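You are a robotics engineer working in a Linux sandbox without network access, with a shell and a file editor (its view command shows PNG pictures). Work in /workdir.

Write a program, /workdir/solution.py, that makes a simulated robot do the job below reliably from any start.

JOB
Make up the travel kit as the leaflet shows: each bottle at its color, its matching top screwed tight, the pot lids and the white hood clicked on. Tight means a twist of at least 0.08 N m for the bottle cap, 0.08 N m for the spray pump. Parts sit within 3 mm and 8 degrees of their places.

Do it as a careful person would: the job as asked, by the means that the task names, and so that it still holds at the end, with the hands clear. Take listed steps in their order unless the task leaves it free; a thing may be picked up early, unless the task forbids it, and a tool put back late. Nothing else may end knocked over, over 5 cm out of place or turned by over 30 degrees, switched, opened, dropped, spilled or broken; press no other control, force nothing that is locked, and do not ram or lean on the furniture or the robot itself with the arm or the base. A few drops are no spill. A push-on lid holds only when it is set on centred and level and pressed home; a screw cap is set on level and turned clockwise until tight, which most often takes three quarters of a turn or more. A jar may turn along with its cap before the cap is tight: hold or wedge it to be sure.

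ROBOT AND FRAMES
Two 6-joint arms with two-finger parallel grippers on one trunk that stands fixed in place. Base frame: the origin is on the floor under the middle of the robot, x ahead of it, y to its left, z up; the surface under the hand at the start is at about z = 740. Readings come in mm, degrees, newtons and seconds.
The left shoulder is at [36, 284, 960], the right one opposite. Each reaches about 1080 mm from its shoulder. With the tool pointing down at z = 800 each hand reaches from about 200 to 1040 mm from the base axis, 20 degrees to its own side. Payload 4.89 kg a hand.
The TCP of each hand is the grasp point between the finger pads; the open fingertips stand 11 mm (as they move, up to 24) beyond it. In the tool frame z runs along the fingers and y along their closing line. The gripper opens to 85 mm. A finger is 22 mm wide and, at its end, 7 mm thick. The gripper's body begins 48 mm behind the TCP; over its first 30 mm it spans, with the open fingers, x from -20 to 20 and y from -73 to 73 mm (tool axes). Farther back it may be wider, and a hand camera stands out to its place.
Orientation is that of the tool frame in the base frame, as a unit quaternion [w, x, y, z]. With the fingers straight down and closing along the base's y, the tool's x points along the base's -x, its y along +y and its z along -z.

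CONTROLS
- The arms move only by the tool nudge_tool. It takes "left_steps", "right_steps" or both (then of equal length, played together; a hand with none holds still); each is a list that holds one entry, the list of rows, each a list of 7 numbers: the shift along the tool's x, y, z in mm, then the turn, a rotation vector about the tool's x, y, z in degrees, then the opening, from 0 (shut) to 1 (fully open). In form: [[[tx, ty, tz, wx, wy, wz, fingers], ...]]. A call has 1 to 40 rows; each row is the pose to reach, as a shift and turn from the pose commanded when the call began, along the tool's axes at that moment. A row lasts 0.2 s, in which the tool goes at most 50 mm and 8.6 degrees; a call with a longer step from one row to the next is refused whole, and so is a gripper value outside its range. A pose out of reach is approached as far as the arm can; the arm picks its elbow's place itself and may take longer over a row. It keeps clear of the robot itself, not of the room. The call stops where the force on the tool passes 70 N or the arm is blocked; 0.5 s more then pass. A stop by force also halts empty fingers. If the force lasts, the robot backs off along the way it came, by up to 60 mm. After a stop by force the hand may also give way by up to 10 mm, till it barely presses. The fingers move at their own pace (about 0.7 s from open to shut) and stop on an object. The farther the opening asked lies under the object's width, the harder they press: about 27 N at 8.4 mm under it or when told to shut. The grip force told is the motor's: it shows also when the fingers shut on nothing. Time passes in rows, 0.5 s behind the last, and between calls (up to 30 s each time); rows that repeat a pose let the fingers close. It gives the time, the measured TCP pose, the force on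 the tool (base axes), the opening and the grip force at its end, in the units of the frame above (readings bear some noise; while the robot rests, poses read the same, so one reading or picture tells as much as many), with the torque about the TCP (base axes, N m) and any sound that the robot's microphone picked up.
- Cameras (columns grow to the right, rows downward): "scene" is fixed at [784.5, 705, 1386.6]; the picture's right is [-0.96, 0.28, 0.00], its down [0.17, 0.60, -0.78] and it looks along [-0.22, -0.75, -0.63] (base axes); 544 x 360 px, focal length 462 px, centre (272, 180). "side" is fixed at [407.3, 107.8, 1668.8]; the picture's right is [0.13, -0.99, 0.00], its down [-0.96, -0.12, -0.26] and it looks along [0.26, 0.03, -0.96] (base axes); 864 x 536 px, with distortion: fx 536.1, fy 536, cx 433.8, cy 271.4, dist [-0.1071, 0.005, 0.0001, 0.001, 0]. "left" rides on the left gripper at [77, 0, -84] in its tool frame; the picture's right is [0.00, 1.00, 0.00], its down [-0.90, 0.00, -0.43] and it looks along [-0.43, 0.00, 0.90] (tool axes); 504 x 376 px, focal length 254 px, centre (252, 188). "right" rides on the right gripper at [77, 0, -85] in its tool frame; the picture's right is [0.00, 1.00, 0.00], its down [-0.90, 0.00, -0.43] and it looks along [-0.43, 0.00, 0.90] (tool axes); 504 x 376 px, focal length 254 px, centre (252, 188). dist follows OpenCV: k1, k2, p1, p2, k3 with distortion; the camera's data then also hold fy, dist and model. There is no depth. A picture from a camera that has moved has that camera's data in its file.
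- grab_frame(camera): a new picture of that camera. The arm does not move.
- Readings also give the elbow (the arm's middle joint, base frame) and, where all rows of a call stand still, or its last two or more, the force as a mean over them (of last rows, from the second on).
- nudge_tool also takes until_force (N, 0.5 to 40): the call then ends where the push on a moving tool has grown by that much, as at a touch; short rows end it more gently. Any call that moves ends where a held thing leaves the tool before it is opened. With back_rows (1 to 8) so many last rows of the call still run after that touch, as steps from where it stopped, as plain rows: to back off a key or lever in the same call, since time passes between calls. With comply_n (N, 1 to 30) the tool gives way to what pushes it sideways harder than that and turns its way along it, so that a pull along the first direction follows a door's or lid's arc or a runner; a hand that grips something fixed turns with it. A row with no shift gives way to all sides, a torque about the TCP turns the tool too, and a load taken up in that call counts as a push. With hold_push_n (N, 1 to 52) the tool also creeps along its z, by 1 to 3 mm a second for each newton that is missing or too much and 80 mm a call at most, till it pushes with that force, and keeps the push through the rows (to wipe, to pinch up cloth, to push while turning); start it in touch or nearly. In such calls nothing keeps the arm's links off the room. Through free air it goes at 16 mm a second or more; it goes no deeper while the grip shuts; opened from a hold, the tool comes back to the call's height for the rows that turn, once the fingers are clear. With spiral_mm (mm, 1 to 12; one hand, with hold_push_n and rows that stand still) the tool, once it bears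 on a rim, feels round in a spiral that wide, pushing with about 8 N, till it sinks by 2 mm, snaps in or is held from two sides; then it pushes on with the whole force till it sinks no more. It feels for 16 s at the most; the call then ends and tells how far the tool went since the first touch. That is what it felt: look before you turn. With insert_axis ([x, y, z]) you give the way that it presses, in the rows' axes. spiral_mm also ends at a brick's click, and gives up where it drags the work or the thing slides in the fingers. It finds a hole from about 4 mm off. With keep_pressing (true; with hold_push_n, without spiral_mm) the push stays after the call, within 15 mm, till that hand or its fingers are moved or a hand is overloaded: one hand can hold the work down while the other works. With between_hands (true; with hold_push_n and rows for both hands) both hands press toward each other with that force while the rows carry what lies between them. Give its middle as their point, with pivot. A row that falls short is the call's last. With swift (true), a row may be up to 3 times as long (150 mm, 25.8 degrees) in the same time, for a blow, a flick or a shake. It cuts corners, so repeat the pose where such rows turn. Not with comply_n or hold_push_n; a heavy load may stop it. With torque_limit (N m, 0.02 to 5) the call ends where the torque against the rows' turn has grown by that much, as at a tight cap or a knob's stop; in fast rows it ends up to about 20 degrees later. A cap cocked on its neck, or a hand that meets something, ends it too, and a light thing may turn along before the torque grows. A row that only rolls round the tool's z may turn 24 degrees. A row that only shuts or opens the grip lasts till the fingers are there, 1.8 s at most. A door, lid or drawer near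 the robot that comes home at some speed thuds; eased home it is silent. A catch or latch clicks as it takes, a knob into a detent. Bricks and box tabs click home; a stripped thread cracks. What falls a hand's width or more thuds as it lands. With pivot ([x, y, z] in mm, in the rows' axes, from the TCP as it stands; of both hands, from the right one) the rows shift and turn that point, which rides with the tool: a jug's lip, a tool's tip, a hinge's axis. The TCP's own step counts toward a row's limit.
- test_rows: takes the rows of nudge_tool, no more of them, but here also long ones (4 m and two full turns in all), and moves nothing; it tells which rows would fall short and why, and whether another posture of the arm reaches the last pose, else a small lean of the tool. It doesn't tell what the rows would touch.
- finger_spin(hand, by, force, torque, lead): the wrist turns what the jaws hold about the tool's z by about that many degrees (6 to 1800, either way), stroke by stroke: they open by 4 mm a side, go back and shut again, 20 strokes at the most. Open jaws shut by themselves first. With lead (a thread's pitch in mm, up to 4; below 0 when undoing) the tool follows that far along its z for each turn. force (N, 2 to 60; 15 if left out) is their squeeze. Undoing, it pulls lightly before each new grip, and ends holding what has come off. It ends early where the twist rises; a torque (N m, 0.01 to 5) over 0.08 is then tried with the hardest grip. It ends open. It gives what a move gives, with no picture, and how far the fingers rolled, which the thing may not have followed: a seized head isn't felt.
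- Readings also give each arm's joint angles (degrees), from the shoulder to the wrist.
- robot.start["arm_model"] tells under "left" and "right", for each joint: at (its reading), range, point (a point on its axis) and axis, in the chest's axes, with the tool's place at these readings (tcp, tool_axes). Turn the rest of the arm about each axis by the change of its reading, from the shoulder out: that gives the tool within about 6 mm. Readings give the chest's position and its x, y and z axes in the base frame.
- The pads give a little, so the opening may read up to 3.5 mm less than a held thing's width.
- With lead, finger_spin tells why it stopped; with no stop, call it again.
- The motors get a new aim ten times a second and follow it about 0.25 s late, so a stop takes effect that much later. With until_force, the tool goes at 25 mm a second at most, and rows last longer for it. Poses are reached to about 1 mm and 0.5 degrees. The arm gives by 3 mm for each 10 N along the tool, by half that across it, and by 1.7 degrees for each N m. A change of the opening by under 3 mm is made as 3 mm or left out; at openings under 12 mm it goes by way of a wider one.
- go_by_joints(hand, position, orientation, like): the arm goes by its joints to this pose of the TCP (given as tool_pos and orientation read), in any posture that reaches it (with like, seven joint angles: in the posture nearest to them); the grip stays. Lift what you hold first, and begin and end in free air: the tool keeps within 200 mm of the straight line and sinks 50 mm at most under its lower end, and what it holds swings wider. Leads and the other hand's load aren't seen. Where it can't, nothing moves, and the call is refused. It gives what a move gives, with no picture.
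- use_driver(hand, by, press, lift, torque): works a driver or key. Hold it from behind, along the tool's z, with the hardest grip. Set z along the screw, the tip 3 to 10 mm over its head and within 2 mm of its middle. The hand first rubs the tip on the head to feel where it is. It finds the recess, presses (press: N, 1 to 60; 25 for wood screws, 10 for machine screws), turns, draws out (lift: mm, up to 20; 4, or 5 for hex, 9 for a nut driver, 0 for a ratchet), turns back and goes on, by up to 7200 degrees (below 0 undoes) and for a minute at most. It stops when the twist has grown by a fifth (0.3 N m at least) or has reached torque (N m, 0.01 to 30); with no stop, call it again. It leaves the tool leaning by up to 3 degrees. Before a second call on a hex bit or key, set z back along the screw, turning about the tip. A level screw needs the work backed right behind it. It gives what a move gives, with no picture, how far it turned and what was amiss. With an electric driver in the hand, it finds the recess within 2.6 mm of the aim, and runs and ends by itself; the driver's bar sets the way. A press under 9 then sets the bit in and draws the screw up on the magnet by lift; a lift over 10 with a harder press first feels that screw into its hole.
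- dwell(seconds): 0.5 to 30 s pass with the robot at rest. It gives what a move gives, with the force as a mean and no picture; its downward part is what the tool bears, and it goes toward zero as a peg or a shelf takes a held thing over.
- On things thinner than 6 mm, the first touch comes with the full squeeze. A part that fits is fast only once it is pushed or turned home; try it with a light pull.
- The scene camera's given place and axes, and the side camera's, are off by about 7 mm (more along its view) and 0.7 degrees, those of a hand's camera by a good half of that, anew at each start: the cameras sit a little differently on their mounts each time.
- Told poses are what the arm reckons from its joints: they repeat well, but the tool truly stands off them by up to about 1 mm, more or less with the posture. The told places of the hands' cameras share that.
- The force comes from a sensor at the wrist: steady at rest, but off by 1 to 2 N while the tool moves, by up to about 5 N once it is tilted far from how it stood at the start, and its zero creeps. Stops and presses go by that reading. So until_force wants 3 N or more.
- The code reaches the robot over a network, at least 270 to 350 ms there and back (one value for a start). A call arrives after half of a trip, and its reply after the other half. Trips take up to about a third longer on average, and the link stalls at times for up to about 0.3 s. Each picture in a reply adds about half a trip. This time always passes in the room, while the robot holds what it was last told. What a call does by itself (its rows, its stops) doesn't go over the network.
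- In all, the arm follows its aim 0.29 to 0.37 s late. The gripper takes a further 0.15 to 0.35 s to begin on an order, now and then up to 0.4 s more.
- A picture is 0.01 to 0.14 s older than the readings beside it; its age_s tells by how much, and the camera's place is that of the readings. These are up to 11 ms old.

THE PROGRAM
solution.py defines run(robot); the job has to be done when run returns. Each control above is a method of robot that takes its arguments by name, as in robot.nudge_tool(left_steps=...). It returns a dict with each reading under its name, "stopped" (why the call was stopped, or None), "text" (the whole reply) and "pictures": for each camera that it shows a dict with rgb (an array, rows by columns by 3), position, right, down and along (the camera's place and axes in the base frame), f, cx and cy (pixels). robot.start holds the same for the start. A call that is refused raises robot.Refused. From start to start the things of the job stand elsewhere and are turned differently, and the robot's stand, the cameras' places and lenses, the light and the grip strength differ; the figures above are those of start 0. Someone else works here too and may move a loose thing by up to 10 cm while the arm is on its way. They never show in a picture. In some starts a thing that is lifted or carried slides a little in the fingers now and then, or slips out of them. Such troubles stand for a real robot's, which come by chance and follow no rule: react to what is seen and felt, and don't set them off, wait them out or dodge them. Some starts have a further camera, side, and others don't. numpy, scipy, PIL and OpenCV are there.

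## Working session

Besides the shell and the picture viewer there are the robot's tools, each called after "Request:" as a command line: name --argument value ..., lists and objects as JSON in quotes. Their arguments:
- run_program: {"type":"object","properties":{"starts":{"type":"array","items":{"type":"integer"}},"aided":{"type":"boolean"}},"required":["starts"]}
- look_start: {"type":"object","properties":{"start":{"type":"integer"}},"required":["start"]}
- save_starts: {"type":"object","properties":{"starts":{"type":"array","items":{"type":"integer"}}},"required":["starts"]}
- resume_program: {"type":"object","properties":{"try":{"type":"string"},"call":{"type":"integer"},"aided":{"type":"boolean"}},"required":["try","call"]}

Start 0 reads:
time: 0.0
left_tool_pos: [523.0, 201.3, 1072.7]
left_orientation: [0.0, 0.0, 1.0, 0.0]
left_wrist_force: [0.0, 0.0, 0.0]
left_torque: [0.0, 0.0, 0.0]
left_finger_gap: 85.0
left_gripper_force: 0.0
left_joint angles: [10.1, 1.1, 0.0, 99.2, 100.4, 90.0, 10.1]
left_elbow: [66.9, 412.2, 1385.2]
right_tool_pos: [579.4, -153.9, 1051.5]
right_orientation: [0.0, 0.0, 1.0, 0.0]
right_wrist_force: [0.0, 0.0, 0.0]
right_torque: [0.0, 0.0, 0.0]
right_finger_gap: 85.0
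right_gripper_force: 0.0
right_joint angles: [13.8, 11.5, 0.0, 90.7, 102.2, 90.0, 13.8]
right_elbow: [140.9, -393.0, 1376.0]
chest position: [-0.1, 0.1, 959.8]
chest axes: [[1.0, 0.0, 0.0], [0.0, 1.0, 0.0], [0.0, 0.0, 1.0]]
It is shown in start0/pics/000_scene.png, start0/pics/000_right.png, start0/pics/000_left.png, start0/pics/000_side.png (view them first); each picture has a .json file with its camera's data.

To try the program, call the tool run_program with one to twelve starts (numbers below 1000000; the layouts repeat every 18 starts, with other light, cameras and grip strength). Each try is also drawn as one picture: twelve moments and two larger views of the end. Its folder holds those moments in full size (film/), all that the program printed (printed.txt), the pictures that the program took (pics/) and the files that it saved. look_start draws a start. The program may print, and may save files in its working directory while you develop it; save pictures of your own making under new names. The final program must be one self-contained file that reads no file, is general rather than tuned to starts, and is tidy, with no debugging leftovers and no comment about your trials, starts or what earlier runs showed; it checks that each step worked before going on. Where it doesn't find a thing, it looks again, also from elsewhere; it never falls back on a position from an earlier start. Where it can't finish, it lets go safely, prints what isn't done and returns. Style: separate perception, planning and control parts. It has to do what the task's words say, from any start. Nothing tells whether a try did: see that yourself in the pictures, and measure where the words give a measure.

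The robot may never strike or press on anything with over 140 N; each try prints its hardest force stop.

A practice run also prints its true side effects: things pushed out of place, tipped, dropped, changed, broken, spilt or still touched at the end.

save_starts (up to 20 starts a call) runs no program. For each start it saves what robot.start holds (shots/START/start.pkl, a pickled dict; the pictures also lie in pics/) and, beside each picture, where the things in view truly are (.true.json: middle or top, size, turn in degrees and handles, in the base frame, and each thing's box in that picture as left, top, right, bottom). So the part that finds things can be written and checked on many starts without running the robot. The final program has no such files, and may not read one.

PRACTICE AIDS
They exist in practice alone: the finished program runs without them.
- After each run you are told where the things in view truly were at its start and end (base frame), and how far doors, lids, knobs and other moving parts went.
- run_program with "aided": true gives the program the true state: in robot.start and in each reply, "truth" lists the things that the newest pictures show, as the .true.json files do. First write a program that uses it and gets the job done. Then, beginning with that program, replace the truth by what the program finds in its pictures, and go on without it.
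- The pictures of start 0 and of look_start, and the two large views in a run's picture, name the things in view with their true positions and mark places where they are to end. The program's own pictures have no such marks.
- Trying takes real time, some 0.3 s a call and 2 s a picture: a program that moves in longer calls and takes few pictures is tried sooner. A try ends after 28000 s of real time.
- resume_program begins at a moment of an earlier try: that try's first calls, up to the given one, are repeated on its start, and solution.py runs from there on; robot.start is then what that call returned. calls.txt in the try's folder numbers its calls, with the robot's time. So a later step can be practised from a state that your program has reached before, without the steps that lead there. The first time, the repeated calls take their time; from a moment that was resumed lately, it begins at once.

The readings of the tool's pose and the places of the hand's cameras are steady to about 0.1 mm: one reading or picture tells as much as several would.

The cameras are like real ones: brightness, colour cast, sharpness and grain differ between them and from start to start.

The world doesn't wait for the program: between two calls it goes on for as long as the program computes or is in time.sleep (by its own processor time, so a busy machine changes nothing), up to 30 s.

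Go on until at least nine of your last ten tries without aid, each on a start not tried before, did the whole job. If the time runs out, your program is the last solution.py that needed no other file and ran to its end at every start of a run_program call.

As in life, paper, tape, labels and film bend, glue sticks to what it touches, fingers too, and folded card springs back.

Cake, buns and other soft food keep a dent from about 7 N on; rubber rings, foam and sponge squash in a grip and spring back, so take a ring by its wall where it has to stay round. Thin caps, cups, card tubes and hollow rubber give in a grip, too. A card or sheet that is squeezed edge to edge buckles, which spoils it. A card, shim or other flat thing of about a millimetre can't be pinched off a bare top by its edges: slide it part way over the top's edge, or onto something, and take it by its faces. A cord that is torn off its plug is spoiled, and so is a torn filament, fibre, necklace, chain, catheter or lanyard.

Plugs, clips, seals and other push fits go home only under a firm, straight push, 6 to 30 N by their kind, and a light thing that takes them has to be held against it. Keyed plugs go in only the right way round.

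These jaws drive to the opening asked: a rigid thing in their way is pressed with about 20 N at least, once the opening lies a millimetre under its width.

```bash
cd /workdir; ls -laR . | head -50; cat start0/pics/*.json; nproc; free -g; python3 -V; pip list 2>/dev/null
```

```text
.:
total 16
drwxr-xr-x  4 agent agent 4096 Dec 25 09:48 .
drwxr-xr-x 22 root  root  4096 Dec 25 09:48 ..
drwxr-xr-x  2 agent agent 4096 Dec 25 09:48 pics
drwxr-xr-x  3 agent agent 4096 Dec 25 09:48 start0

./pics:
total 8
drwxr-xr-x 2 agent agent 4096 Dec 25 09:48 .
drwxr-xr-x 4 agent agent 4096 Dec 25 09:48 ..

./start0:
total 12
drwxr-xr-x 3 agent agent 4096 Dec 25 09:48 .
drwxr-xr-x 4 agent agent 4096 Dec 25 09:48 ..
drwxr-xr-x 2 agent agent 4096 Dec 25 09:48 pics

./start0/pics:
total 1520
drwxr-xr-x 2 agent agent   4096 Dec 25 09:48 .
drwxr-xr-x 3 agent agent   4096 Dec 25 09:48 ..
-rw-r--r-- 1 agent agent    194 Jan  1  1970 000_left.json
-rw-r--r-- 1 agent agent 291551 Jan  1  1970 000_left.png
-rw-r--r-- 1 agent agent    193 Jan  1  1970 000_right.json
-rw-r--r-- 1 agent agent 325792 Jan  1  1970 000_right.png
-rw-r--r-- 1 agent agent    196 Jan  1  1970 000_scene.json
-rw-r--r-- 1 agent agent 294402 Jan  1  1970 000_scene.png
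-rw-r--r-- 1 agent agent    270 Jan  1  1970 000_side.json
-rw-r--r-- 1 agent agent 610907 Jan  1  1970 000_side.png
{"position": [446.0, 200.9, 1156.4], "right": [-0.0001, 1.0, -0.0005], "down": [0.9023, 0.0003, 0.4312], "along": [0.4312, -0.0004, -0.9023], "f": 254.2, "cx": 252.0, "cy": 188.0, "age_s": 0.03}{"position": [502.4, -154.9, 1136.3], "right": [0.0003, 1.0, -0.0], "down": [0.9025, -0.0002, 0.4309], "along": [0.4309, -0.0002, -0.9025], "f": 254.2, "cx": 252.0, "cy": 188.0, "age_s": 0.018}{"position": [784.5, 705.0, 1386.6], "right": [-0.9605, 0.2784, 0.0], "down": [0.1744, 0.6015, -0.7796], "along": [-0.2171, -0.7488, -0.6262], "f": 462.0, "cx": 272.0, "cy": 180.0, "age_s": 0.116}{"position": [407.3, 107.8, 1668.8], "right": [0.1255, -0.9921, 0.0], "down": [-0.957, -0.121, -0.2635], "along": [0.2614, 0.0331, -0.9647], "f": 536.1, "cx": 433.8, "cy": 271.4, "fy": 536.0, "dist": [-0.1071, 0.005, 0.0001, 0.001, 0], "model": "radial", "age_s": 0.092}2
               total        used        free      shared  buff/cache   available
Mem:               3           0           3           0           0           3
Swap:              0           0           0
Python 3.13.15
```

View /workdir/start0/pics/000_scene.png

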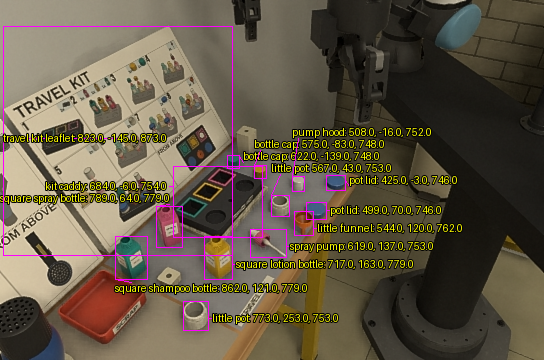

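View /workdir/start0/pics/000_side.png

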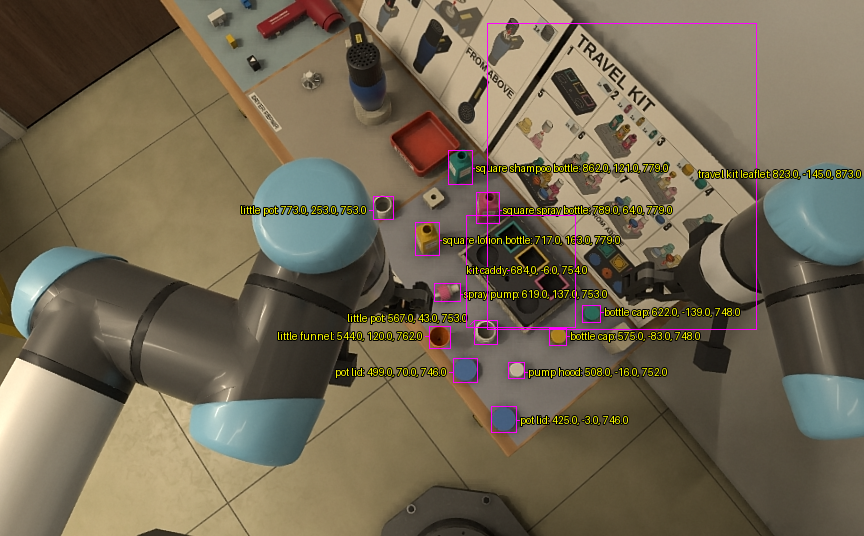

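View /workdir/start0/pics/000_left.png

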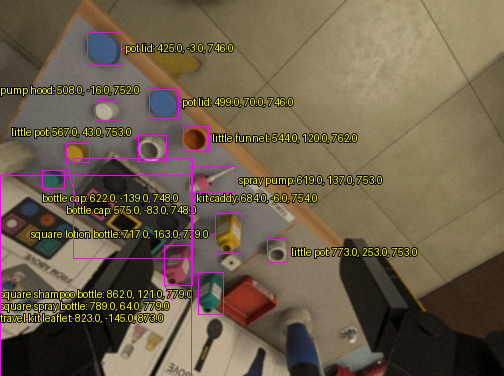

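View /workdir/start0/pics/000_right.png

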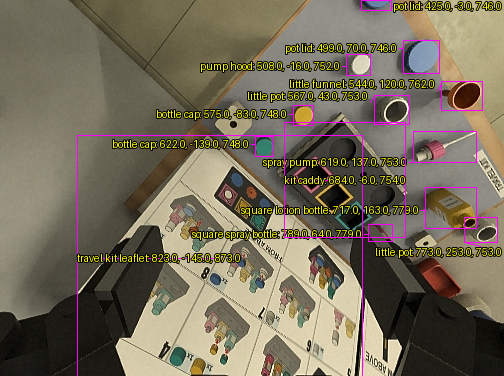

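Request:
save_starts --starts '[0,1,2,3,4,5,6,7,8,9,10,11,12,13,14,15,16,17]'

```text
shots/0: start.pkl, pics/000_scene.true.json, pics/000_right.true.json, pics/000_left.true.json, pics/000_side.true.json
shots/1: start.pkl, pics/000_scene.true.json, pics/000_right.true.json, pics/000_left.true.json, pics/000_side.true.json
shots/2: start.pkl, pics/000_scene.true.json, pics/000_right.true.json, pics/000_left.true.json, pics/000_side.true.json
shots/3: start.pkl, pics/000_scene.true.json, pics/000_right.true.json, pics/000_left.true.json, pics/000_side.true.json
shots/4: start.pkl, pics/000_scene.true.json, pics/000_right.true.json, pics/000_left.true.json, pics/000_side.true.json
shots/5: start.pkl, pics/000_scene.true.json, pics/000_right.true.json, pics/000_left.true.json, pics/000_side.true.json
shots/6: start.pkl, pics/000_scene.true.json, pics/000_right.true.json, pics/000_left.true.json, pics/000_side.true.json
shots/7: start.pkl, pics/000_scene.true.json, pics/000_right.true.json, pics/000_left.true.json, pics/000_side.true.json
shots/8: start.pkl, pics/000_scene.true.json, pics/000_right.true.json, pics/000_left.true.json, pics/000_side.true.json
shots/9: start.pkl, pics/000_scene.true.json, pics/000_right.true.json, pics/000_left.true.json, pics/000_side.true.json
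shots/10: start.pkl, pics/000_scene.true.json, pics/000_right.true.json, pics/000_left.true.json, pics/000_side.true.json
shots/11: start.pkl, pics/000_scene.true.json, pics/000_right.true.json, pics/000_left.true.json, pics/000_side.true.json
shots/12: start.pkl, pics/000_scene.true.json, pics/000_right.true.json, pics/000_left.true.json, pics/000_side.true.json
shots/13: start.pkl, pics/000_scene.true.json, pics/000_right.true.json, pics/000_left.true.json, pics/000_side.true.json
shots/14: start.pkl, pics/000_scene.true.json, pics/000_right.true.json, pics/000_left.true.json, pics/000_side.true.json
shots/15: start.pkl, pics/000_scene.true.json, pics/000_right.true.json, pics/000_left.true.json, pics/000_side.true.json
shots/16: start.pkl, pics/000_scene.true.json, pics/000_right.true.json, pics/000_left.true.json, pics/000_side.true.json
shots/17: start.pkl, pics/000_scene.true.json, pics/000_right.true.json, pics/000_left.true.json, pics/000_side.true.json
```

```bash
cd /workdir; mkdir -p tmp; cat > tmp/ov.py <<'E'
import pickle, json, numpy as np, cv2, glob
for s in range(18):
    st=pickle.load(open(f'shots/{s}/start.pkl','rb'))
    print('---',s, list(st['pictures']), st['left_tool_pos'], st['right_tool_pos'], st['chest position'], st['left_orientation'], st['right_orientation'], st['pictures']['scene']['position'], st['pictures']['scene']['f'], st['pictures']['left']['f'],st['pictures']['left']['rgb'].shape, st['pictures']['scene']['rgb'].shape)
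    th={}
    for f in glob.glob(f'shots/{s}/pics/*.true.json'):
        for t in json.load(open(f))['things']:
            th[(t['name'],tuple(t['centre']))]=t
    for k in sorted(th):
        t=th[k]; print('   ',t['name'],t['centre'],t['size'],t['yaw'],t['tilt'],t['foot_top_z'], {a:b for a,b in t.items() if a not in ('name','centre','size','yaw','tilt','foot_top_z','box')} or '')
E
python3 tmp/ov.py
```

```text
--- 0 ['scene', 'right', 'left', 'side'] [523.0, 201.3, 1072.7] [579.4, -153.9, 1051.5] [-0.1, 0.1, 959.8] [0.0, 0.0, 1.0, 0.0] [0.0, 0.0, 1.0, 0.0] [ 784.5  705.  1386.6] 462.0 254.2 (376, 504, 3) (360, 544, 3)
    bottle cap [575.0, -83.0, 748.0] [27.0, 27.0, 17.0] -58.0 0 [740.0, 757.0] 
    bottle cap [622.0, -139.0, 748.0] [27.0, 27.0, 17.0] -104.0 0 [740.0, 757.0] 
    kit caddy [684.0, -6.0, 754.0] [170.0, 116.0, 28.0] -135.0 0 [740.0, 768.0] 
    little funnel [544.0, 120.0, 762.0] [35.0, 35.0, 44.0] -131.0 0 [740.0, 784.0] 
    little pot [567.0, 43.0, 753.0] [38.0, 38.0, 27.0] -25.0 0 [740.0, 767.0] 
    little pot [773.0, 253.0, 753.0] [38.0, 38.0, 27.0] -65.0 0 [740.0, 767.0] 
    pot lid [425.0, -3.0, 746.0] [40.0, 40.0, 12.0] 73.0 0 [740.0, 752.0] 
    pot lid [499.0, 70.0, 746.0] [40.0, 40.0, 12.0] 73.0 0 [740.0, 752.0] 
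    pump hood [508.0, -16.0, 752.0] [24.0, 24.0, 24.0] -100.0 0 [740.0, 764.0] 
    spray pump [619.0, 137.0, 753.0] [27.0, 27.0, 88.0] -151.0 90 [737.0, 770.0] 
    square lotion bottle [717.0, 163.0, 779.0] [34.0, 34.0, 78.0] -59.0 0 [740.0, 818.0] 
    square shampoo bottle [862.0, 121.0, 779.0] [34.0, 34.0, 78.0] 35.0 0 [740.0, 818.0] 
    square spray bottle [789.0, 64.0, 779.0] [34.0, 34.0, 78.0] -79.0 0 [740.0, 818.0] 
    travel kit leaflet [823.0, -145.0, 873.0] [420.0, 193.0, 265.0] -135.0 0 [740.0, 1005.0] 
--- 1 ['scene', 'right', 'left', 'side'] [678.2, 306.2, 1035.8] [604.6, -283.4, 1048.9] [-0.1, 0.0, 959.9] [0.0, 0.0, 1.0, 0.0] [0.0, 0.0, 1.0, 0.0] [1079.4  356.2 1518.1] 432.3 254.2 (376, 504, 3) (360, 544, 3)
    bottle cap [534.0, -126.0, 748.0] [27.0, 27.0, 17.0] -167.0 0 [740.0, 757.0] 
    bottle cap [698.0, 86.0, 748.0] [27.0, 27.0, 17.0] 137.0 0 [740.0, 757.0] 
    filter cap [1018.0, 272.0, 884.0] [59.0, 59.0, 52.0] -70.0 0 [858.0, 910.0] 
    kit caddy [719.0, -42.0, 754.0] [170.0, 116.0, 28.0] -135.0 0 [740.0, 768.0] 
    lint basket [1018.0, 272.0, 883.0] [46.0, 46.0, 38.0] -135.0 0 [864.0, 903.0] 
    little funnel [793.0, 168.0, 762.0] [35.0, 35.0, 44.0] 160.0 0 [740.0, 784.0] 
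    little pot [647.0, 133.0, 753.0] [38.0, 38.0, 27.0] -57.0 0 [740.0, 767.0] 
    little pot [709.0, 213.0, 753.0] [38.0, 38.0, 27.0] -104.0 0 [740.0, 767.0] 
    pot lid [508.0, 17.0, 746.0] [40.0, 40.0, 12.0] 84.0 0 [740.0, 752.0] 
    pot lid [602.0, 25.0, 746.0] [40.0, 40.0, 12.0] -146.0 0 [740.0, 752.0] 
    pump hood [582.0, -82.0, 752.0] [24.0, 24.0, 24.0] 148.0 0 [740.0, 764.0] 
    spray pump [512.0, -67.0, 753.0] [27.0, 27.0, 88.0] -40.0 90 [737.0, 770.0] 
    square lotion bottle [757.0, 114.0, 779.0] [34.0, 34.0, 78.0] 53.0 0 [740.0, 818.0] 
    square shampoo bottle [918.0, 63.0, 779.0] [34.0, 34.0, 78.0] -129.0 0 [740.0, 818.0] 
    square spray bottle [819.0, 42.0, 779.0] [34.0, 34.0, 78.0] 82.0 0 [740.0, 818.0] 
    travel kit leaflet [858.0, -181.0, 873.0] [420.0, 193.0, 265.0] -135.0 0 [740.0, 1005.0] 
--- 2 ['scene', 'right', 'left', 'side'] [602.5, 397.6, 1030.6] [539.3, -155.7, 1035.0] [-0.3, -0.0, 960.0] [0.0, 0.0, 1.0, 0.001] [-0.001, -0.002, 1.0, 0.0] [ 932.  1027.4 1607.4] 494.5 254.2 (376, 504, 3) (360, 544, 3)
    bottle cap [462.0, 78.0, 748.0] [27.0, 27.0, 17.0] 150.0 0 [740.0, 757.0] 
    bottle cap [620.0, 140.0, 748.0] [27.0, 27.0, 17.0] 116.0 0 [740.0, 757.0] 
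    filter cap [983.0, 378.0, 884.0] [59.0, 59.0, 52.0] -70.0 0 [858.0, 910.0] 
    kit caddy [684.0, 64.0, 754.0] [170.0, 116.0, 28.0] -135.0 0 [740.0, 768.0] 
    little funnel [775.0, 315.0, 762.0] [35.0, 35.0, 44.0] 123.0 0 [740.0, 784.0] 
    little pot [647.0, 208.0, 753.0] [38.0, 38.0, 27.0] -155.0 0 [740.0, 767.0] 
    little pot [664.0, 285.0, 753.0] [38.0, 38.0, 27.0] 44.0 0 [740.0, 767.0] 
    pot lid [529.0, 32.0, 746.0] [40.0, 40.0, 12.0] -110.0 0 [740.0, 752.0] 
    pot lid [549.0, 119.0, 746.0] [40.0, 40.0, 12.0] 122.0 0 [740.0, 752.0] 
    pump hood [623.0, -62.0, 752.0] [24.0, 24.0, 24.0] 165.0 0 [740.0, 764.0] 
    scrap tray [912.0, 264.0, 753.0] [100.0, 100.0, 26.0] -135.0 0 [740.0, 766.0] 
    spray pump [554.0, 206.0, 753.0] [27.0, 27.0, 88.0] 141.0 90 [737.0, 770.0] 
    square lotion bottle [830.0, 202.0, 779.0] [34.0, 34.0, 78.0] 17.0 0 [740.0, 818.0] 
    square shampoo bottle [744.0, 256.0, 779.0] [34.0, 34.0, 78.0] -21.0 0 [740.0, 818.0] 
    square spray bottle [778.0, 142.0, 779.0] [34.0, 34.0, 78.0] -154.0 0 [740.0, 818.0] 
    travel kit leaflet [823.0, -75.0, 873.0] [420.0, 193.0, 265.0] -135.0 0 [740.0, 1005.0] 
--- 3 ['scene', 'right', 'left', 'side'] [585.7, 146.1, 1089.5] [654.2, -358.3, 1059.0] [0.1, 0.0, 960.0] [0.0, 0.001, 1.0, 0.0] [0.0, -0.001, 1.0, 0.0] [ 782.6  544.  1546.6] 472.5 254.2 (376, 504, 3) (360, 544, 3)
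    bottle cap [506.0, -5.0, 748.0] [27.0, 27.0, 17.0] 90.0 0 [740.0, 757.0] 
    bottle cap [590.0, -228.0, 748.0] [27.0, 27.0, 17.0] -33.0 0 [740.0, 757.0] 
    filter cap [948.0, 201.0, 884.0] [59.0, 59.0, 52.0] -70.0 0 [858.0, 910.0] 
    kit caddy [648.0, -112.0, 754.0] [170.0, 116.0, 28.0] -135.0 0 [740.0, 768.0] 
    lint basket [948.0, 201.0, 883.0] [46.0, 46.0, 38.0] -135.0 0 [864.0, 903.0] 
    little funnel [786.0, 162.0, 762.0] [35.0, 35.0, 44.0] 66.0 0 [740.0, 784.0] 
    little pot [565.0, 59.0, 753.0] [38.0, 38.0, 27.0] 168.0 0 [740.0, 767.0] 
    little pot [598.0, 2.0, 753.0] [38.0, 38.0, 27.0] -132.0 0 [740.0, 767.0] 
    pot lid [474.0, -145.0, 746.0] [40.0, 40.0, 12.0] 111.0 0 [740.0, 752.0] 
    pot lid [532.0, -61.0, 746.0] [40.0, 40.0, 12.0] 45.0 0 [740.0, 752.0] 
    pump hood [526.0, -216.0, 752.0] [24.0, 24.0, 24.0] -142.0 0 [740.0, 764.0] 
    spray pump [544.0, -288.0, 788.0] [27.0, 27.0, 88.0] -135.0 0 [744.0, 832.0] 
    square lotion bottle [670.0, 67.0, 779.0] [34.0, 34.0, 78.0] -152.0 0 [740.0, 818.0] 
    square shampoo bottle [831.0, 3.0, 779.0] [34.0, 34.0, 78.0] -140.0 0 [740.0, 818.0] 
    square spray bottle [751.0, -31.0, 779.0] [34.0, 34.0, 78.0] -143.0 0 [740.0, 818.0] 
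    travel kit leaflet [788.0, -252.0, 873.0] [420.0, 193.0, 265.0] -135.0 0 [740.0, 1005.0] 
--- 4 ['scene', 'right', 'left', 'side'] [507.3, 238.1, 1084.7] [534.1, -172.6, 1051.5] [-0.0, -0.1, 960.1] [0.0, -0.001, 1.0, 0.0] [0.0, 0.0, 1.0, 0.0] [ 711.8  982.8 1599.7] 494.5 254.2 (376, 504, 3) (360, 544, 3)
    bottle cap [426.0, -15.0, 748.0] [27.0, 27.0, 17.0] -42.0 0 [740.0, 757.0] 
    bottle cap [499.0, 41.0, 748.0] [27.0, 27.0, 17.0] 65.0 0 [740.0, 757.0] 
    filter cap [877.0, 272.0, 884.0] [59.0, 59.0, 52.0] -70.0 0 [858.0, 910.0] 
    kit caddy [578.0, -42.0, 754.0] [170.0, 116.0, 28.0] -135.0 0 [740.0, 768.0] 
    little funnel [688.0, 243.0, 762.0] [35.0, 35.0, 44.0] -145.0 0 [740.0, 784.0] 
    little pot [547.0, 138.0, 753.0] [38.0, 38.0, 27.0] 178.0 0 [740.0, 767.0] 
    little pot [628.0, 179.0, 753.0] [38.0, 38.0, 27.0] -46.0 0 [740.0, 767.0] 
    pot lid [355.0, -48.0, 746.0] [40.0, 40.0, 12.0] 146.0 0 [740.0, 752.0] 
    pot lid [444.0, -85.0, 746.0] [40.0, 40.0, 12.0] -47.0 0 [740.0, 752.0] 
    pump hood [445.0, -160.0, 752.0] [24.0, 24.0, 24.0] -2.0 0 [740.0, 764.0] 
    spray pump [506.0, -185.0, 753.0] [27.0, 27.0, 88.0] -164.0 90 [737.0, 770.0] 
    square lotion bottle [627.0, 91.0, 779.0] [34.0, 34.0, 78.0] -110.0 0 [740.0, 818.0] 
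    square shampoo bottle [745.0, 85.0, 779.0] [34.0, 34.0, 78.0] -107.0 0 [740.0, 818.0] 
    square spray bottle [697.0, 13.0, 779.0] [34.0, 34.0, 78.0] 63.0 0 [740.0, 818.0] 
    travel kit leaflet [717.0, -181.0, 873.0] [420.0, 193.0, 265.0] -135.0 0 [740.0, 1005.0] 
--- 5 ['scene', 'right', 'left', 'side'] [540.5, 315.2, 998.3] [631.2, -195.7, 1067.0] [-0.1, -0.1, 960.0] [0.0, 0.0, 1.0, 0.0] [-0.001, 0.0, 1.0, 0.0] [  50.7  -14.1 1588. ] 422.6 254.2 (376, 504, 3) (360, 544, 3)
    bottle cap [346.0, -2.0, 748.0] [27.0, 27.0, 17.0] -14.0 0 [740.0, 757.0] 
    bottle cap [486.0, 119.0, 748.0] [27.0, 27.0, 17.0] -60.0 0 [740.0, 757.0] 
    filter cap [877.0, 342.0, 884.0] [59.0, 59.0, 52.0] -70.0 0 [858.0, 910.0] 
    lint basket [877.0, 342.0, 883.0] [46.0, 46.0, 38.0] -135.0 0 [864.0, 903.0] 
    little funnel [715.0, 173.0, 762.0] [35.0, 35.0, 44.0] -25.0 0 [740.0, 784.0] 
    little pot [578.0, 292.0, 753.0] [38.0, 38.0, 27.0] 126.0 0 [740.0, 767.0] 
    little pot [587.0, 190.0, 753.0] [38.0, 38.0, 27.0] 75.0 0 [740.0, 767.0] 
    pot lid [408.0, 52.0, 746.0] [40.0, 40.0, 12.0] -159.0 0 [740.0, 752.0] 
    pot lid [454.0, -46.0, 746.0] [40.0, 40.0, 12.0] -139.0 0 [740.0, 752.0] 
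    pump hood [538.0, -109.0, 752.0] [24.0, 24.0, 24.0] -129.0 0 [740.0, 764.0] 
    scrap tray [806.0, 229.0, 753.0] [100.0, 100.0, 26.0] -135.0 0 [740.0, 766.0] 
    spray pump [473.0, -146.0, 788.0] [27.0, 27.0, 88.0] -135.0 0 [744.0, 832.0] 
    square lotion bottle [641.0, 148.0, 779.0] [34.0, 34.0, 78.0] 178.0 0 [740.0, 818.0] 
    square shampoo bottle [776.0, 138.0, 779.0] [34.0, 34.0, 78.0] -131.0 0 [740.0, 818.0] 
    square spray bottle [689.0, 86.0, 779.0] [34.0, 34.0, 78.0] -140.0 0 [740.0, 818.0] 
    travel kit leaflet [717.0, -110.0, 873.0] [420.0, 193.0, 265.0] -135.0 0 [740.0, 1005.0] 
--- 6 ['scene', 'right', 'left', 'side'] [609.9, 340.3, 997.6] [645.7, -275.4, 986.8] [0.1, -0.1, 960.1] [-0.001, -0.001, 1.0, -0.001] [-0.001, -0.001, 1.0, 0.0] [ 157.7  -99.6 1559.1] 471.3 254.2 (376, 504, 3) (360, 544, 3)
    bottle cap [598.0, 89.0, 748.0] [27.0, 27.0, 17.0] -159.0 0 [740.0, 757.0] 
    bottle cap [624.0, 25.0, 748.0] [27.0, 27.0, 17.0] -4.0 0 [740.0, 757.0] 
    filter cap [1018.0, 272.0, 884.0] [59.0, 59.0, 52.0] -70.0 0 [858.0, 910.0] 
    kit caddy [719.0, -42.0, 754.0] [170.0, 116.0, 28.0] -135.0 0 [740.0, 768.0] 
    lint basket [1018.0, 272.0, 883.0] [46.0, 46.0, 38.0] -135.0 0 [864.0, 903.0] 
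    little funnel [804.0, 210.0, 762.0] [35.0, 35.0, 44.0] -108.0 0 [740.0, 784.0] 
    little pot [671.0, 110.0, 753.0] [38.0, 38.0, 27.0] 72.0 0 [740.0, 767.0] 
    little pot [732.0, 185.0, 753.0] [38.0, 38.0, 27.0] -27.0 0 [740.0, 767.0] 
    pot lid [519.0, -11.0, 746.0] [40.0, 40.0, 12.0] 75.0 0 [740.0, 752.0] 
    pot lid [539.0, -116.0, 746.0] [40.0, 40.0, 12.0] -169.0 0 [740.0, 752.0] 
    pump hood [587.0, -45.0, 752.0] [24.0, 24.0, 24.0] 104.0 0 [740.0, 764.0] 
    spray pump [614.0, -217.0, 788.0] [27.0, 27.0, 88.0] -135.0 0 [744.0, 832.0] 
    square lotion bottle [779.0, 71.0, 779.0] [34.0, 34.0, 78.0] -128.0 0 [740.0, 818.0] 
    square shampoo bottle [892.0, 65.0, 779.0] [34.0, 34.0, 78.0] -135.0 0 [740.0, 818.0] 
    square spray bottle [830.0, 34.0, 779.0] [34.0, 34.0, 78.0] 119.0 0 [740.0, 818.0] 
    travel kit leaflet [858.0, -181.0, 873.0] [420.0, 193.0, 265.0] -135.0 0 [740.0, 1005.0] 
--- 7 ['scene', 'right', 'left', 'side'] [579.0, 192.0, 1065.3] [687.0, -395.0, 1029.6] [-0.1, 0.0, 959.9] [0.0, 0.0, 1.0, 0.0] [0.0, 0.0, 1.0, 0.0] [ 725.4  662.1 1466.3] 482.1 254.2 (376, 504, 3) (360, 544, 3)
    bottle cap [541.0, 43.0, 748.0] [27.0, 27.0, 17.0] 92.0 0 [740.0, 757.0] 
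    bottle cap [563.0, -158.0, 748.0] [27.0, 27.0, 17.0] -132.0 0 [740.0, 757.0] 
    filter cap [983.0, 236.0, 884.0] [59.0, 59.0, 52.0] -70.0 0 [858.0, 910.0] 
    kit caddy [684.0, -77.0, 754.0] [170.0, 116.0, 28.0] -135.0 0 [740.0, 768.0] 
    little funnel [779.0, 214.0, 762.0] [35.0, 35.0, 44.0] 12.0 0 [740.0, 784.0] 
    little pot [614.0, 14.0, 753.0] [38.0, 38.0, 27.0] -71.0 0 [740.0, 767.0] 
    little pot [661.0, 86.0, 753.0] [38.0, 38.0, 27.0] 180.0 0 [740.0, 767.0] 
    pot lid [446.0, -41.0, 746.0] [40.0, 40.0, 12.0] -13.0 0 [740.0, 752.0] 
    pot lid [516.0, -107.0, 746.0] [40.0, 40.0, 12.0] 66.0 0 [740.0, 752.0] 
    pump hood [538.0, -200.0, 752.0] [24.0, 24.0, 24.0] -139.0 0 [740.0, 764.0] 
    spray pump [579.0, -252.0, 788.0] [27.0, 27.0, 88.0] -135.0 0 [744.0, 832.0] 
    square lotion bottle [759.0, 20.0, 779.0] [34.0, 34.0, 78.0] -126.0 0 [740.0, 818.0] 
    square shampoo bottle [839.0, 30.0, 779.0] [34.0, 34.0, 78.0] -119.0 0 [740.0, 818.0] 
    square spray bottle [805.0, -35.0, 779.0] [34.0, 34.0, 78.0] -131.0 0 [740.0, 818.0] 
    travel kit leaflet [823.0, -216.0, 873.0] [420.0, 193.0, 265.0] -135.0 0 [740.0, 1005.0] 
--- 8 ['scene', 'right', 'left', 'side'] [602.7, 272.8, 1015.3] [558.4, -218.1, 1001.0] [-0.0, 0.0, 960.2] [0.0, 0.0, 1.0, 0.0] [0.0, 0.0, 1.0, 0.0] [ 889.3  629.4 1375.4] 494.5 254.2 (376, 504, 3) (360, 544, 3)
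    bottle cap [454.0, -112.0, 748.0] [27.0, 27.0, 17.0] -50.0 0 [740.0, 757.0] 
    bottle cap [870.0, 14.0, 748.0] [27.0, 27.0, 17.0] 99.0 0 [740.0, 757.0] 
    filter cap [1018.0, 201.0, 884.0] [59.0, 59.0, 52.0] -70.0 0 [858.0, 910.0] 
    kit caddy [719.0, -112.0, 754.0] [170.0, 116.0, 28.0] -135.0 0 [740.0, 768.0] 
    little funnel [693.0, 96.0, 762.0] [35.0, 35.0, 44.0] 154.0 0 [740.0, 784.0] 
    little pot [660.0, 31.0, 753.0] [38.0, 38.0, 27.0] 64.0 0 [740.0, 767.0] 
    little pot [764.0, 124.0, 753.0] [38.0, 38.0, 27.0] -146.0 0 [740.0, 767.0] 
    pot lid [506.0, -140.0, 746.0] [40.0, 40.0, 12.0] 71.0 0 [740.0, 752.0] 
    pot lid [527.0, -64.0, 746.0] [40.0, 40.0, 12.0] 65.0 0 [740.0, 752.0] 
    pump hood [631.0, -199.0, 752.0] [24.0, 24.0, 24.0] 15.0 0 [740.0, 764.0] 
    spray pump [597.0, -27.0, 753.0] [27.0, 27.0, 88.0] 141.0 90 [737.0, 770.0] 
    square lotion bottle [776.0, 42.0, 779.0] [34.0, 34.0, 78.0] -171.0 0 [740.0, 818.0] 
    square shampoo bottle [840.0, 112.0, 779.0] [34.0, 34.0, 78.0] -151.0 0 [740.0, 818.0] 
    square spray bottle [858.0, -53.0, 779.0] [34.0, 34.0, 78.0] -134.0 0 [740.0, 818.0] 
    travel kit leaflet [858.0, -252.0, 873.0] [420.0, 193.0, 265.0] -135.0 0 [740.0, 1005.0] 
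--- 9 ['scene', 'right', 'left', 'side'] [708.3, 343.6, 1022.6] [628.5, -180.2, 1044.2] [-0.0, -0.1, 960.0] [0.0, 0.0, 1.0, 0.0] [0.0, 0.0, 1.0, 0.0] [-146.6 -140.8 1698. ] 494.5 254.2 (376, 504, 3) (360, 544, 3)
    bottle cap [504.0, 52.0, 748.0] [27.0, 27.0, 17.0] 17.0 0 [740.0, 757.0] 
    bottle cap [540.0, 14.0, 748.0] [27.0, 27.0, 17.0] -73.0 0 [740.0, 757.0] 
    filter cap [983.0, 307.0, 884.0] [59.0, 59.0, 52.0] -70.0 0 [858.0, 910.0] 
    kit caddy [684.0, -6.0, 754.0] [170.0, 116.0, 28.0] -135.0 0 [740.0, 768.0] 
    lint basket [983.0, 307.0, 883.0] [46.0, 46.0, 38.0] -135.0 0 [864.0, 903.0] 
    little funnel [741.0, 200.0, 762.0] [35.0, 35.0, 44.0] 155.0 0 [740.0, 784.0] 
    little pot [592.0, 161.0, 753.0] [38.0, 38.0, 27.0] -69.0 0 [740.0, 767.0] 
    little pot [677.0, 130.0, 753.0] [38.0, 38.0, 27.0] -179.0 0 [740.0, 767.0] 
    pot lid [450.0, -16.0, 746.0] [40.0, 40.0, 12.0] 23.0 0 [740.0, 752.0] 
    pot lid [582.0, 70.0, 746.0] [40.0, 40.0, 12.0] -170.0 0 [740.0, 752.0] 
    pump hood [617.0, -121.0, 752.0] [24.0, 24.0, 24.0] -148.0 0 [740.0, 764.0] 
    spray pump [566.0, -62.0, 753.0] [27.0, 27.0, 88.0] 179.0 90 [737.0, 770.0] 
    square lotion bottle [787.0, 103.0, 779.0] [34.0, 34.0, 78.0] -140.0 0 [740.0, 818.0] 
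    square shampoo bottle [838.0, 136.0, 779.0] [34.0, 34.0, 78.0] -131.0 0 [740.0, 818.0] 
    square spray bottle [817.0, 56.0, 779.0] [34.0, 34.0, 78.0] -127.0 0 [740.0, 818.0] 
    travel kit leaflet [813.0, -140.0, 873.0] [420.0, 193.0, 265.0] -136.0 0 [740.0, 1005.0] 
--- 10 ['scene', 'right', 'left', 'side'] [628.2, 232.6, 1048.0] [617.0, -277.1, 1031.8] [-0.1, -0.0, 960.1] [0.0, 0.0, 1.0, 0.0] [0.0, -0.001, 1.0, 0.0] [ -71.4   53.7 1846. ] 494.5 254.2 (376, 504, 3) (360, 544, 3)
    bottle cap [489.0, -123.0, 748.0] [27.0, 27.0, 17.0] -86.0 0 [740.0, 757.0] 
    bottle cap [507.0, -42.0, 748.0] [27.0, 27.0, 17.0] 178.0 0 [740.0, 757.0] 
    filter cap [912.0, 236.0, 884.0] [59.0, 59.0, 52.0] -70.0 0 [858.0, 910.0] 
    kit caddy [613.0, -77.0, 754.0] [170.0, 116.0, 28.0] -135.0 0 [740.0, 768.0] 
    lint basket [912.0, 236.0, 883.0] [46.0, 46.0, 38.0] -135.0 0 [864.0, 903.0] 
    little funnel [758.0, 180.0, 762.0] [35.0, 35.0, 44.0] 162.0 0 [740.0, 784.0] 
    little pot [588.0, 144.0, 753.0] [38.0, 38.0, 27.0] -33.0 0 [740.0, 767.0] 
    little pot [639.0, 100.0, 753.0] [38.0, 38.0, 27.0] -158.0 0 [740.0, 767.0] 
    pot lid [406.0, -107.0, 746.0] [40.0, 40.0, 12.0] 88.0 0 [740.0, 752.0] 
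    pot lid [461.0, 22.0, 746.0] [40.0, 40.0, 12.0] 84.0 0 [740.0, 752.0] 
    pump hood [545.0, -187.0, 752.0] [24.0, 24.0, 24.0] -126.0 0 [740.0, 764.0] 
    spray pump [502.0, -188.0, 753.0] [27.0, 27.0, 88.0] -134.0 90 [737.0, 770.0] 
    square lotion bottle [556.0, 40.0, 779.0] [34.0, 34.0, 78.0] -52.0 0 [740.0, 818.0] 
    square shampoo bottle [764.0, 51.0, 779.0] [34.0, 34.0, 78.0] 66.0 0 [740.0, 818.0] 
    square spray bottle [691.0, 35.0, 779.0] [34.0, 34.0, 78.0] 47.0 0 [740.0, 818.0] 
    travel kit leaflet [748.0, -225.0, 873.0] [420.0, 193.0, 265.0] -135.0 0 [740.0, 1005.0] 
--- 11 ['scene', 'right', 'left', 'side'] [667.3, 244.3, 995.9] [615.3, -439.0, 1040.0] [-0.0, 0.1, 959.8] [-0.001, 0.001, 1.0, 0.0] [0.001, 0.001, 1.0, 0.0] [1186.6  165.7 1516.8] 482.4 254.2 (376, 504, 3) (360, 544, 3)
    blow-dryer body [1031.0, 183.0, 813.0] [68.0, 170.0, 146.0] -70.0 0 [740.0, 886.0] 
    bottle cap [481.0, -110.0, 748.0] [27.0, 27.0, 17.0] 151.0 0 [740.0, 757.0] 
    bottle cap [531.0, -220.0, 748.0] [27.0, 27.0, 17.0] 78.0 0 [740.0, 757.0] 
    filter cap [983.0, 165.0, 884.0] [59.0, 59.0, 52.0] -70.0 0 [858.0, 910.0] 
    lint basket [983.0, 165.0, 883.0] [46.0, 46.0, 38.0] -135.0 0 [864.0, 903.0] 
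    little funnel [792.0, 123.0, 762.0] [35.0, 35.0, 44.0] -167.0 0 [740.0, 784.0] 
    little pot [653.0, -6.0, 753.0] [38.0, 38.0, 27.0] 154.0 0 [740.0, 767.0] 
    little pot [681.0, 83.0, 753.0] [38.0, 38.0, 27.0] 35.0 0 [740.0, 767.0] 
    pot lid [463.0, -184.0, 746.0] [40.0, 40.0, 12.0] -148.0 0 [740.0, 752.0] 
    pot lid [527.0, -70.0, 746.0] [40.0, 40.0, 12.0] -94.0 0 [740.0, 752.0] 
    pump hood [645.0, -286.0, 752.0] [24.0, 24.0, 24.0] -136.0 0 [740.0, 764.0] 
    spray pump [579.0, -323.0, 788.0] [27.0, 27.0, 88.0] -135.0 0 [744.0, 832.0] 
    square lotion bottle [732.0, 47.0, 779.0] [34.0, 34.0, 78.0] -72.0 0 [740.0, 818.0] 
    square shampoo bottle [864.0, -21.0, 779.0] [34.0, 34.0, 78.0] -120.0 0 [740.0, 818.0] 
    square spray bottle [768.0, -16.0, 779.0] [34.0, 34.0, 78.0] -104.0 0 [740.0, 818.0] 
    travel kit leaflet [823.0, -287.0, 873.0] [420.0, 193.0, 265.0] -135.0 0 [740.0, 1005.0] 
--- 12 ['scene', 'right', 'left', 'side'] [551.0, 102.0, 996.4] [555.4, -337.6, 1078.8] [0.2, -0.2, 960.1] [0.0, 0.0, 1.0, 0.0] [0.0, 0.0, 1.0, 0.0] [ 960.2  703.4 1678.4] 494.5 254.2 (376, 504, 3) (360, 544, 3)
    bottle cap [546.0, -230.0, 748.0] [27.0, 27.0, 17.0] -61.0 0 [740.0, 757.0] 
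    bottle cap [666.0, 37.0, 748.0] [27.0, 27.0, 17.0] -153.0 0 [740.0, 757.0] 
    filter cap [983.0, 165.0, 884.0] [59.0, 59.0, 52.0] -70.0 0 [858.0, 910.0] 
    kit caddy [684.0, -148.0, 754.0] [170.0, 116.0, 28.0] -135.0 0 [740.0, 768.0] 
    little funnel [799.0, 45.0, 762.0] [35.0, 35.0, 44.0] 47.0 0 [740.0, 784.0] 
    little pot [632.0, -55.0, 753.0] [38.0, 38.0, 27.0] -38.0 0 [740.0, 767.0] 
    little pot [736.0, 95.0, 753.0] [38.0, 38.0, 27.0] -156.0 0 [740.0, 767.0] 
    pot lid [447.0, -174.0, 746.0] [40.0, 40.0, 12.0] -159.0 0 [740.0, 752.0] 
    pot lid [495.0, -107.0, 746.0] [40.0, 40.0, 12.0] -153.0 0 [740.0, 752.0] 
    pump hood [648.0, -275.0, 752.0] [24.0, 24.0, 24.0] -147.0 0 [740.0, 764.0] 
    scrap tray [912.0, 52.0, 753.0] [100.0, 100.0, 26.0] -135.0 0 [740.0, 766.0] 
    spray pump [618.0, -242.0, 753.0] [27.0, 27.0, 88.0] -119.0 90 [737.0, 770.0] 
    square lotion bottle [723.0, -8.0, 779.0] [34.0, 34.0, 78.0] 123.0 0 [740.0, 818.0] 
    square shampoo bottle [829.0, -19.0, 779.0] [34.0, 34.0, 78.0] -35.0 0 [740.0, 818.0] 
    square spray bottle [784.0, -63.0, 779.0] [34.0, 34.0, 78.0] -38.0 0 [740.0, 818.0] 
    travel kit leaflet [821.0, -296.0, 873.0] [420.0, 193.0, 265.0] -136.0 0 [740.0, 1005.0] 
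--- 13 ['scene', 'right', 'left', 'side'] [681.3, 366.8, 985.9] [589.4, -212.6, 1022.0] [0.0, -0.0, 959.9] [0.0, 0.0, 1.0, 0.0] [-0.001, 0.003, 1.0, -0.001] [ -99.6  -97.5 1378.6] 423.4 254.2 (376, 504, 3) (360, 544, 3)
    blow-dryer body [889.0, 324.0, 813.0] [68.0, 170.0, 146.0] -70.0 0 [740.0, 886.0] 
    bottle cap [394.0, -32.0, 748.0] [27.0, 27.0, 17.0] 27.0 0 [740.0, 757.0] 
    bottle cap [454.0, -93.0, 748.0] [27.0, 27.0, 17.0] 0.0 0 [740.0, 757.0] 
    filter cap [842.0, 307.0, 884.0] [59.0, 59.0, 52.0] -70.0 0 [858.0, 910.0] 
    lint basket [841.0, 307.0, 883.0] [46.0, 46.0, 38.0] -135.0 0 [864.0, 903.0] 
    little funnel [605.0, 270.0, 762.0] [35.0, 35.0, 44.0] -172.0 0 [740.0, 784.0] 
    little pot [465.0, 109.0, 753.0] [38.0, 38.0, 27.0] -124.0 0 [740.0, 767.0] 
    little pot [546.0, 151.0, 753.0] [38.0, 38.0, 27.0] -127.0 0 [740.0, 767.0] 
    pot lid [343.0, 15.0, 746.0] [40.0, 40.0, 12.0] 68.0 0 [740.0, 752.0] 
    pot lid [418.0, 40.0, 746.0] [40.0, 40.0, 12.0] 163.0 0 [740.0, 752.0] 
    pump hood [482.0, -144.0, 752.0] [24.0, 24.0, 24.0] -134.0 0 [740.0, 764.0] 
    spray pump [346.0, -110.0, 753.0] [27.0, 27.0, 88.0] 169.0 90 [737.0, 770.0] 
    square lotion bottle [616.0, 96.0, 779.0] [34.0, 34.0, 78.0] -149.0 0 [740.0, 818.0] 
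    square shampoo bottle [721.0, 108.0, 779.0] [34.0, 34.0, 78.0] -133.0 0 [740.0, 818.0] 
    square spray bottle [667.0, 48.0, 779.0] [34.0, 34.0, 78.0] -127.0 0 [740.0, 818.0] 
    travel kit leaflet [681.0, -145.0, 873.0] [420.0, 193.0, 265.0] -135.0 0 [740.0, 1005.0] 
--- 14 ['scene', 'right', 'left', 'side'] [649.7, 333.9, 1013.9] [526.6, -192.9, 1047.0] [0.1, -0.0, 960.1] [0.0, 0.0, 1.0, 0.0] [0.0, 0.0, 1.0, 0.0] [  79.7  -88.1 1556.8] 446.6 254.2 (376, 504, 3) (360, 544, 3)
    blow-dryer body [925.0, 289.0, 813.0] [68.0, 170.0, 146.0] -70.0 0 [740.0, 886.0] 
    bottle cap [372.0, -76.0, 748.0] [27.0, 27.0, 17.0] -138.0 0 [740.0, 757.0] 
    bottle cap [386.0, -25.0, 748.0] [27.0, 27.0, 17.0] -32.0 0 [740.0, 757.0] 
    filter cap [877.0, 272.0, 884.0] [59.0, 59.0, 52.0] -70.0 0 [858.0, 910.0] 
    lint basket [877.0, 272.0, 883.0] [46.0, 46.0, 38.0] -135.0 0 [864.0, 903.0] 
    little funnel [698.0, 128.0, 762.0] [35.0, 35.0, 44.0] -135.0 0 [740.0, 784.0] 
    little pot [583.0, 105.0, 753.0] [38.0, 38.0, 27.0] -98.0 0 [740.0, 767.0] 
    little pot [622.0, 169.0, 753.0] [38.0, 38.0, 27.0] -96.0 0 [740.0, 767.0] 
    pot lid [405.0, -129.0, 746.0] [40.0, 40.0, 12.0] -19.0 0 [740.0, 752.0] 
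    pot lid [456.0, 37.0, 746.0] [40.0, 40.0, 12.0] 56.0 0 [740.0, 752.0] 
    pump hood [464.0, -152.0, 752.0] [24.0, 24.0, 24.0] -111.0 0 [740.0, 764.0] 
    spray pump [510.0, 145.0, 753.0] [27.0, 27.0, 88.0] 146.0 90 [737.0, 770.0] 
    square lotion bottle [647.0, 78.0, 779.0] [34.0, 34.0, 78.0] -147.0 0 [740.0, 818.0] 
    square shampoo bottle [745.0, 96.0, 779.0] [34.0, 34.0, 78.0] -133.0 0 [740.0, 818.0] 
    square spray bottle [718.0, 21.0, 779.0] [34.0, 34.0, 78.0] -151.0 0 [740.0, 818.0] 
    travel kit leaflet [717.0, -181.0, 873.0] [420.0, 193.0, 265.0] -135.0 0 [740.0, 1005.0] 
--- 15 ['scene', 'right', 'left', 'side'] [537.0, 162.2, 1062.0] [634.8, -306.8, 1007.4] [0.2, -0.0, 960.0] [0.001, 0.0, 1.0, 0.0] [0.0, -0.001, 1.0, 0.0] [ 566.7  983.7 1468.7] 494.5 254.2 (376, 504, 3) (360, 544, 3)
    bottle cap [422.0, -176.0, 748.0] [27.0, 27.0, 17.0] 5.0 0 [740.0, 757.0] 
    bottle cap [530.0, -203.0, 748.0] [27.0, 27.0, 17.0] -161.0 0 [740.0, 757.0] 
    filter cap [948.0, 201.0, 884.0] [59.0, 59.0, 52.0] -70.0 0 [858.0, 910.0] 
    kit caddy [648.0, -112.0, 754.0] [170.0, 116.0, 28.0] -135.0 0 [740.0, 768.0] 
    lint basket [948.0, 201.0, 883.0] [46.0, 46.0, 38.0] -135.0 0 [864.0, 903.0] 
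    little funnel [743.0, 138.0, 762.0] [35.0, 35.0, 44.0] -160.0 0 [740.0, 784.0] 
    little pot [545.0, 31.0, 753.0] [38.0, 38.0, 27.0] -159.0 0 [740.0, 767.0] 
    little pot [643.0, 40.0, 753.0] [38.0, 38.0, 27.0] -55.0 0 [740.0, 767.0] 
    pot lid [435.0, -84.0, 746.0] [40.0, 40.0, 12.0] -44.0 0 [740.0, 752.0] 
    pot lid [511.0, -99.0, 746.0] [40.0, 40.0, 12.0] -123.0 0 [740.0, 752.0] 
    pump hood [491.0, -159.0, 752.0] [24.0, 24.0, 24.0] 116.0 0 [740.0, 764.0] 
    spray pump [604.0, -31.0, 753.0] [27.0, 27.0, 88.0] -70.0 90 [737.0, 770.0] 
    square lotion bottle [722.0, 61.0, 779.0] [34.0, 34.0, 78.0] -39.0 0 [740.0, 818.0] 
    square shampoo bottle [811.0, 12.0, 779.0] [34.0, 34.0, 78.0] -117.0 0 [740.0, 818.0] 
    square spray bottle [746.0, -19.0, 779.0] [34.0, 34.0, 78.0] 168.0 0 [740.0, 818.0] 
    travel kit leaflet [788.0, -252.0, 873.0] [420.0, 193.0, 265.0] -135.0 0 [740.0, 1005.0] 
--- 16 ['scene', 'right', 'left', 'side'] [601.3, 207.4, 995.6] [509.3, -233.3, 1016.2] [-0.1, 0.4, 960.1] [0.0, 0.0, 1.0, 0.001] [0.0, -0.001, 1.0, 0.0] [ 110.6 -137.5 1548.4] 434.0 254.2 (376, 504, 3) (360, 544, 3)
    bottle cap [394.0, -117.0, 748.0] [27.0, 27.0, 17.0] -39.0 0 [740.0, 757.0] 
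    bottle cap [496.0, 107.0, 748.0] [27.0, 27.0, 17.0] 74.0 0 [740.0, 757.0] 
    filter cap [877.0, 272.0, 884.0] [59.0, 59.0, 52.0] -70.0 0 [858.0, 910.0] 
    lint basket [877.0, 272.0, 883.0] [46.0, 46.0, 38.0] -135.0 0 [864.0, 903.0] 
    little funnel [534.0, 47.0, 762.0] [35.0, 35.0, 44.0] 165.0 0 [740.0, 784.0] 
    little pot [580.0, 144.0, 753.0] [38.0, 38.0, 27.0] 12.0 0 [740.0, 767.0] 
    little pot [686.0, 217.0, 753.0] [38.0, 38.0, 27.0] 77.0 0 [740.0, 767.0] 
    pot lid [370.0, 15.0, 746.0] [40.0, 40.0, 12.0] 52.0 0 [740.0, 752.0] 
    pot lid [409.0, -39.0, 746.0] [40.0, 40.0, 12.0] 93.0 0 [740.0, 752.0] 
    pump hood [525.0, -183.0, 752.0] [24.0, 24.0, 24.0] 106.0 0 [740.0, 764.0] 
    scrap tray [806.0, 158.0, 753.0] [100.0, 100.0, 26.0] -135.0 0 [740.0, 766.0] 
    spray pump [460.0, -159.0, 753.0] [27.0, 27.0, 88.0] -68.0 90 [737.0, 770.0] 
    square lotion bottle [622.0, 96.0, 779.0] [34.0, 34.0, 78.0] 26.0 0 [740.0, 818.0] 
    square shampoo bottle [775.0, 66.0, 779.0] [34.0, 34.0, 78.0] -137.0 0 [740.0, 818.0] 
    square spray bottle [694.0, 14.0, 779.0] [34.0, 34.0, 78.0] -127.0 0 [740.0, 818.0] 
    travel kit leaflet [717.0, -181.0, 873.0] [420.0, 193.0, 265.0] -135.0 0 [740.0, 1005.0] 
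--- 17 ['scene', 'right', 'left', 'side'] [648.8, 180.3, 1071.6] [578.6, -367.0, 1066.7] [0.1, 0.0, 959.9] [0.001, 0.0, 1.0, 0.0] [-0.001, 0.0, 1.0, 0.0] [ 536.7  727.2 1324.5] 494.5 254.2 (376, 504, 3) (360, 544, 3)
    blow-dryer body [960.0, 254.0, 813.0] [68.0, 170.0, 146.0] -70.0 0 [740.0, 886.0] 
    bottle cap [452.0, -220.0, 748.0] [27.0, 27.0, 17.0] 50.0 0 [740.0, 757.0] 
    bottle cap [520.0, -152.0, 748.0] [27.0, 27.0, 17.0] 112.0 0 [740.0, 757.0] 
    filter cap [912.0, 236.0, 884.0] [59.0, 59.0, 52.0] -70.0 0 [858.0, 910.0] 
    little funnel [568.0, 34.0, 762.0] [35.0, 35.0, 44.0] 144.0 0 [740.0, 784.0] 
    little pot [544.0, 110.0, 753.0] [38.0, 38.0, 27.0] -138.0 0 [740.0, 767.0] 
    little pot [654.0, 150.0, 753.0] [38.0, 38.0, 27.0] 144.0 0 [740.0, 767.0] 
    pot lid [364.0, -36.0, 746.0] [40.0, 40.0, 12.0] -5.0 0 [740.0, 752.0] 
    pot lid [463.0, -20.0, 746.0] [40.0, 40.0, 12.0] 2.0 0 [740.0, 752.0] 
    pump hood [546.0, -191.0, 752.0] [24.0, 24.0, 24.0] -130.0 0 [740.0, 764.0] 
    scrap tray [841.0, 123.0, 753.0] [100.0, 100.0, 26.0] -135.0 0 [740.0, 766.0] 
    spray pump [411.0, -100.0, 753.0] [27.0, 27.0, 88.0] -52.0 90 [737.0, 770.0] 
    square lotion bottle [680.0, 83.0, 779.0] [34.0, 34.0, 78.0] 54.0 0 [740.0, 818.0] 
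    square shampoo bottle [802.0, 38.0, 779.0] [34.0, 34.0, 78.0] -119.0 0 [740.0, 818.0] 
    square spray bottle [737.0, 23.0, 779.0] [34.0, 34.0, 78.0] -145.0 0 [740.0, 818.0] 
    travel kit leaflet [752.0, -216.0, 873.0] [420.0, 193.0, 265.0] -135.0 0 [740.0, 1005.0] 
```

```bash
cd /workdir; cat > tmp/mont.py <<'E'
import cv2, numpy as np
for g in range(3):
    ims=[cv2.imread(f'shots/{s}/pics/000_scene.png') for s in range(g*6,g*6+6)]
    cv2.imwrite(f'tmp/scene{g}.png', np.vstack([np.hstack(ims[:3]),np.hstack(ims[3:])]))
im=cv2.imread('shots/0/pics/000_scene.png'); cv2.imwrite('tmp/a.png', cv2.resize(im,None,fx=3,fy=3,interpolation=cv2.INTER_CUBIC))
E
python3 tmp/mont.py
```

```text
(no output)
```

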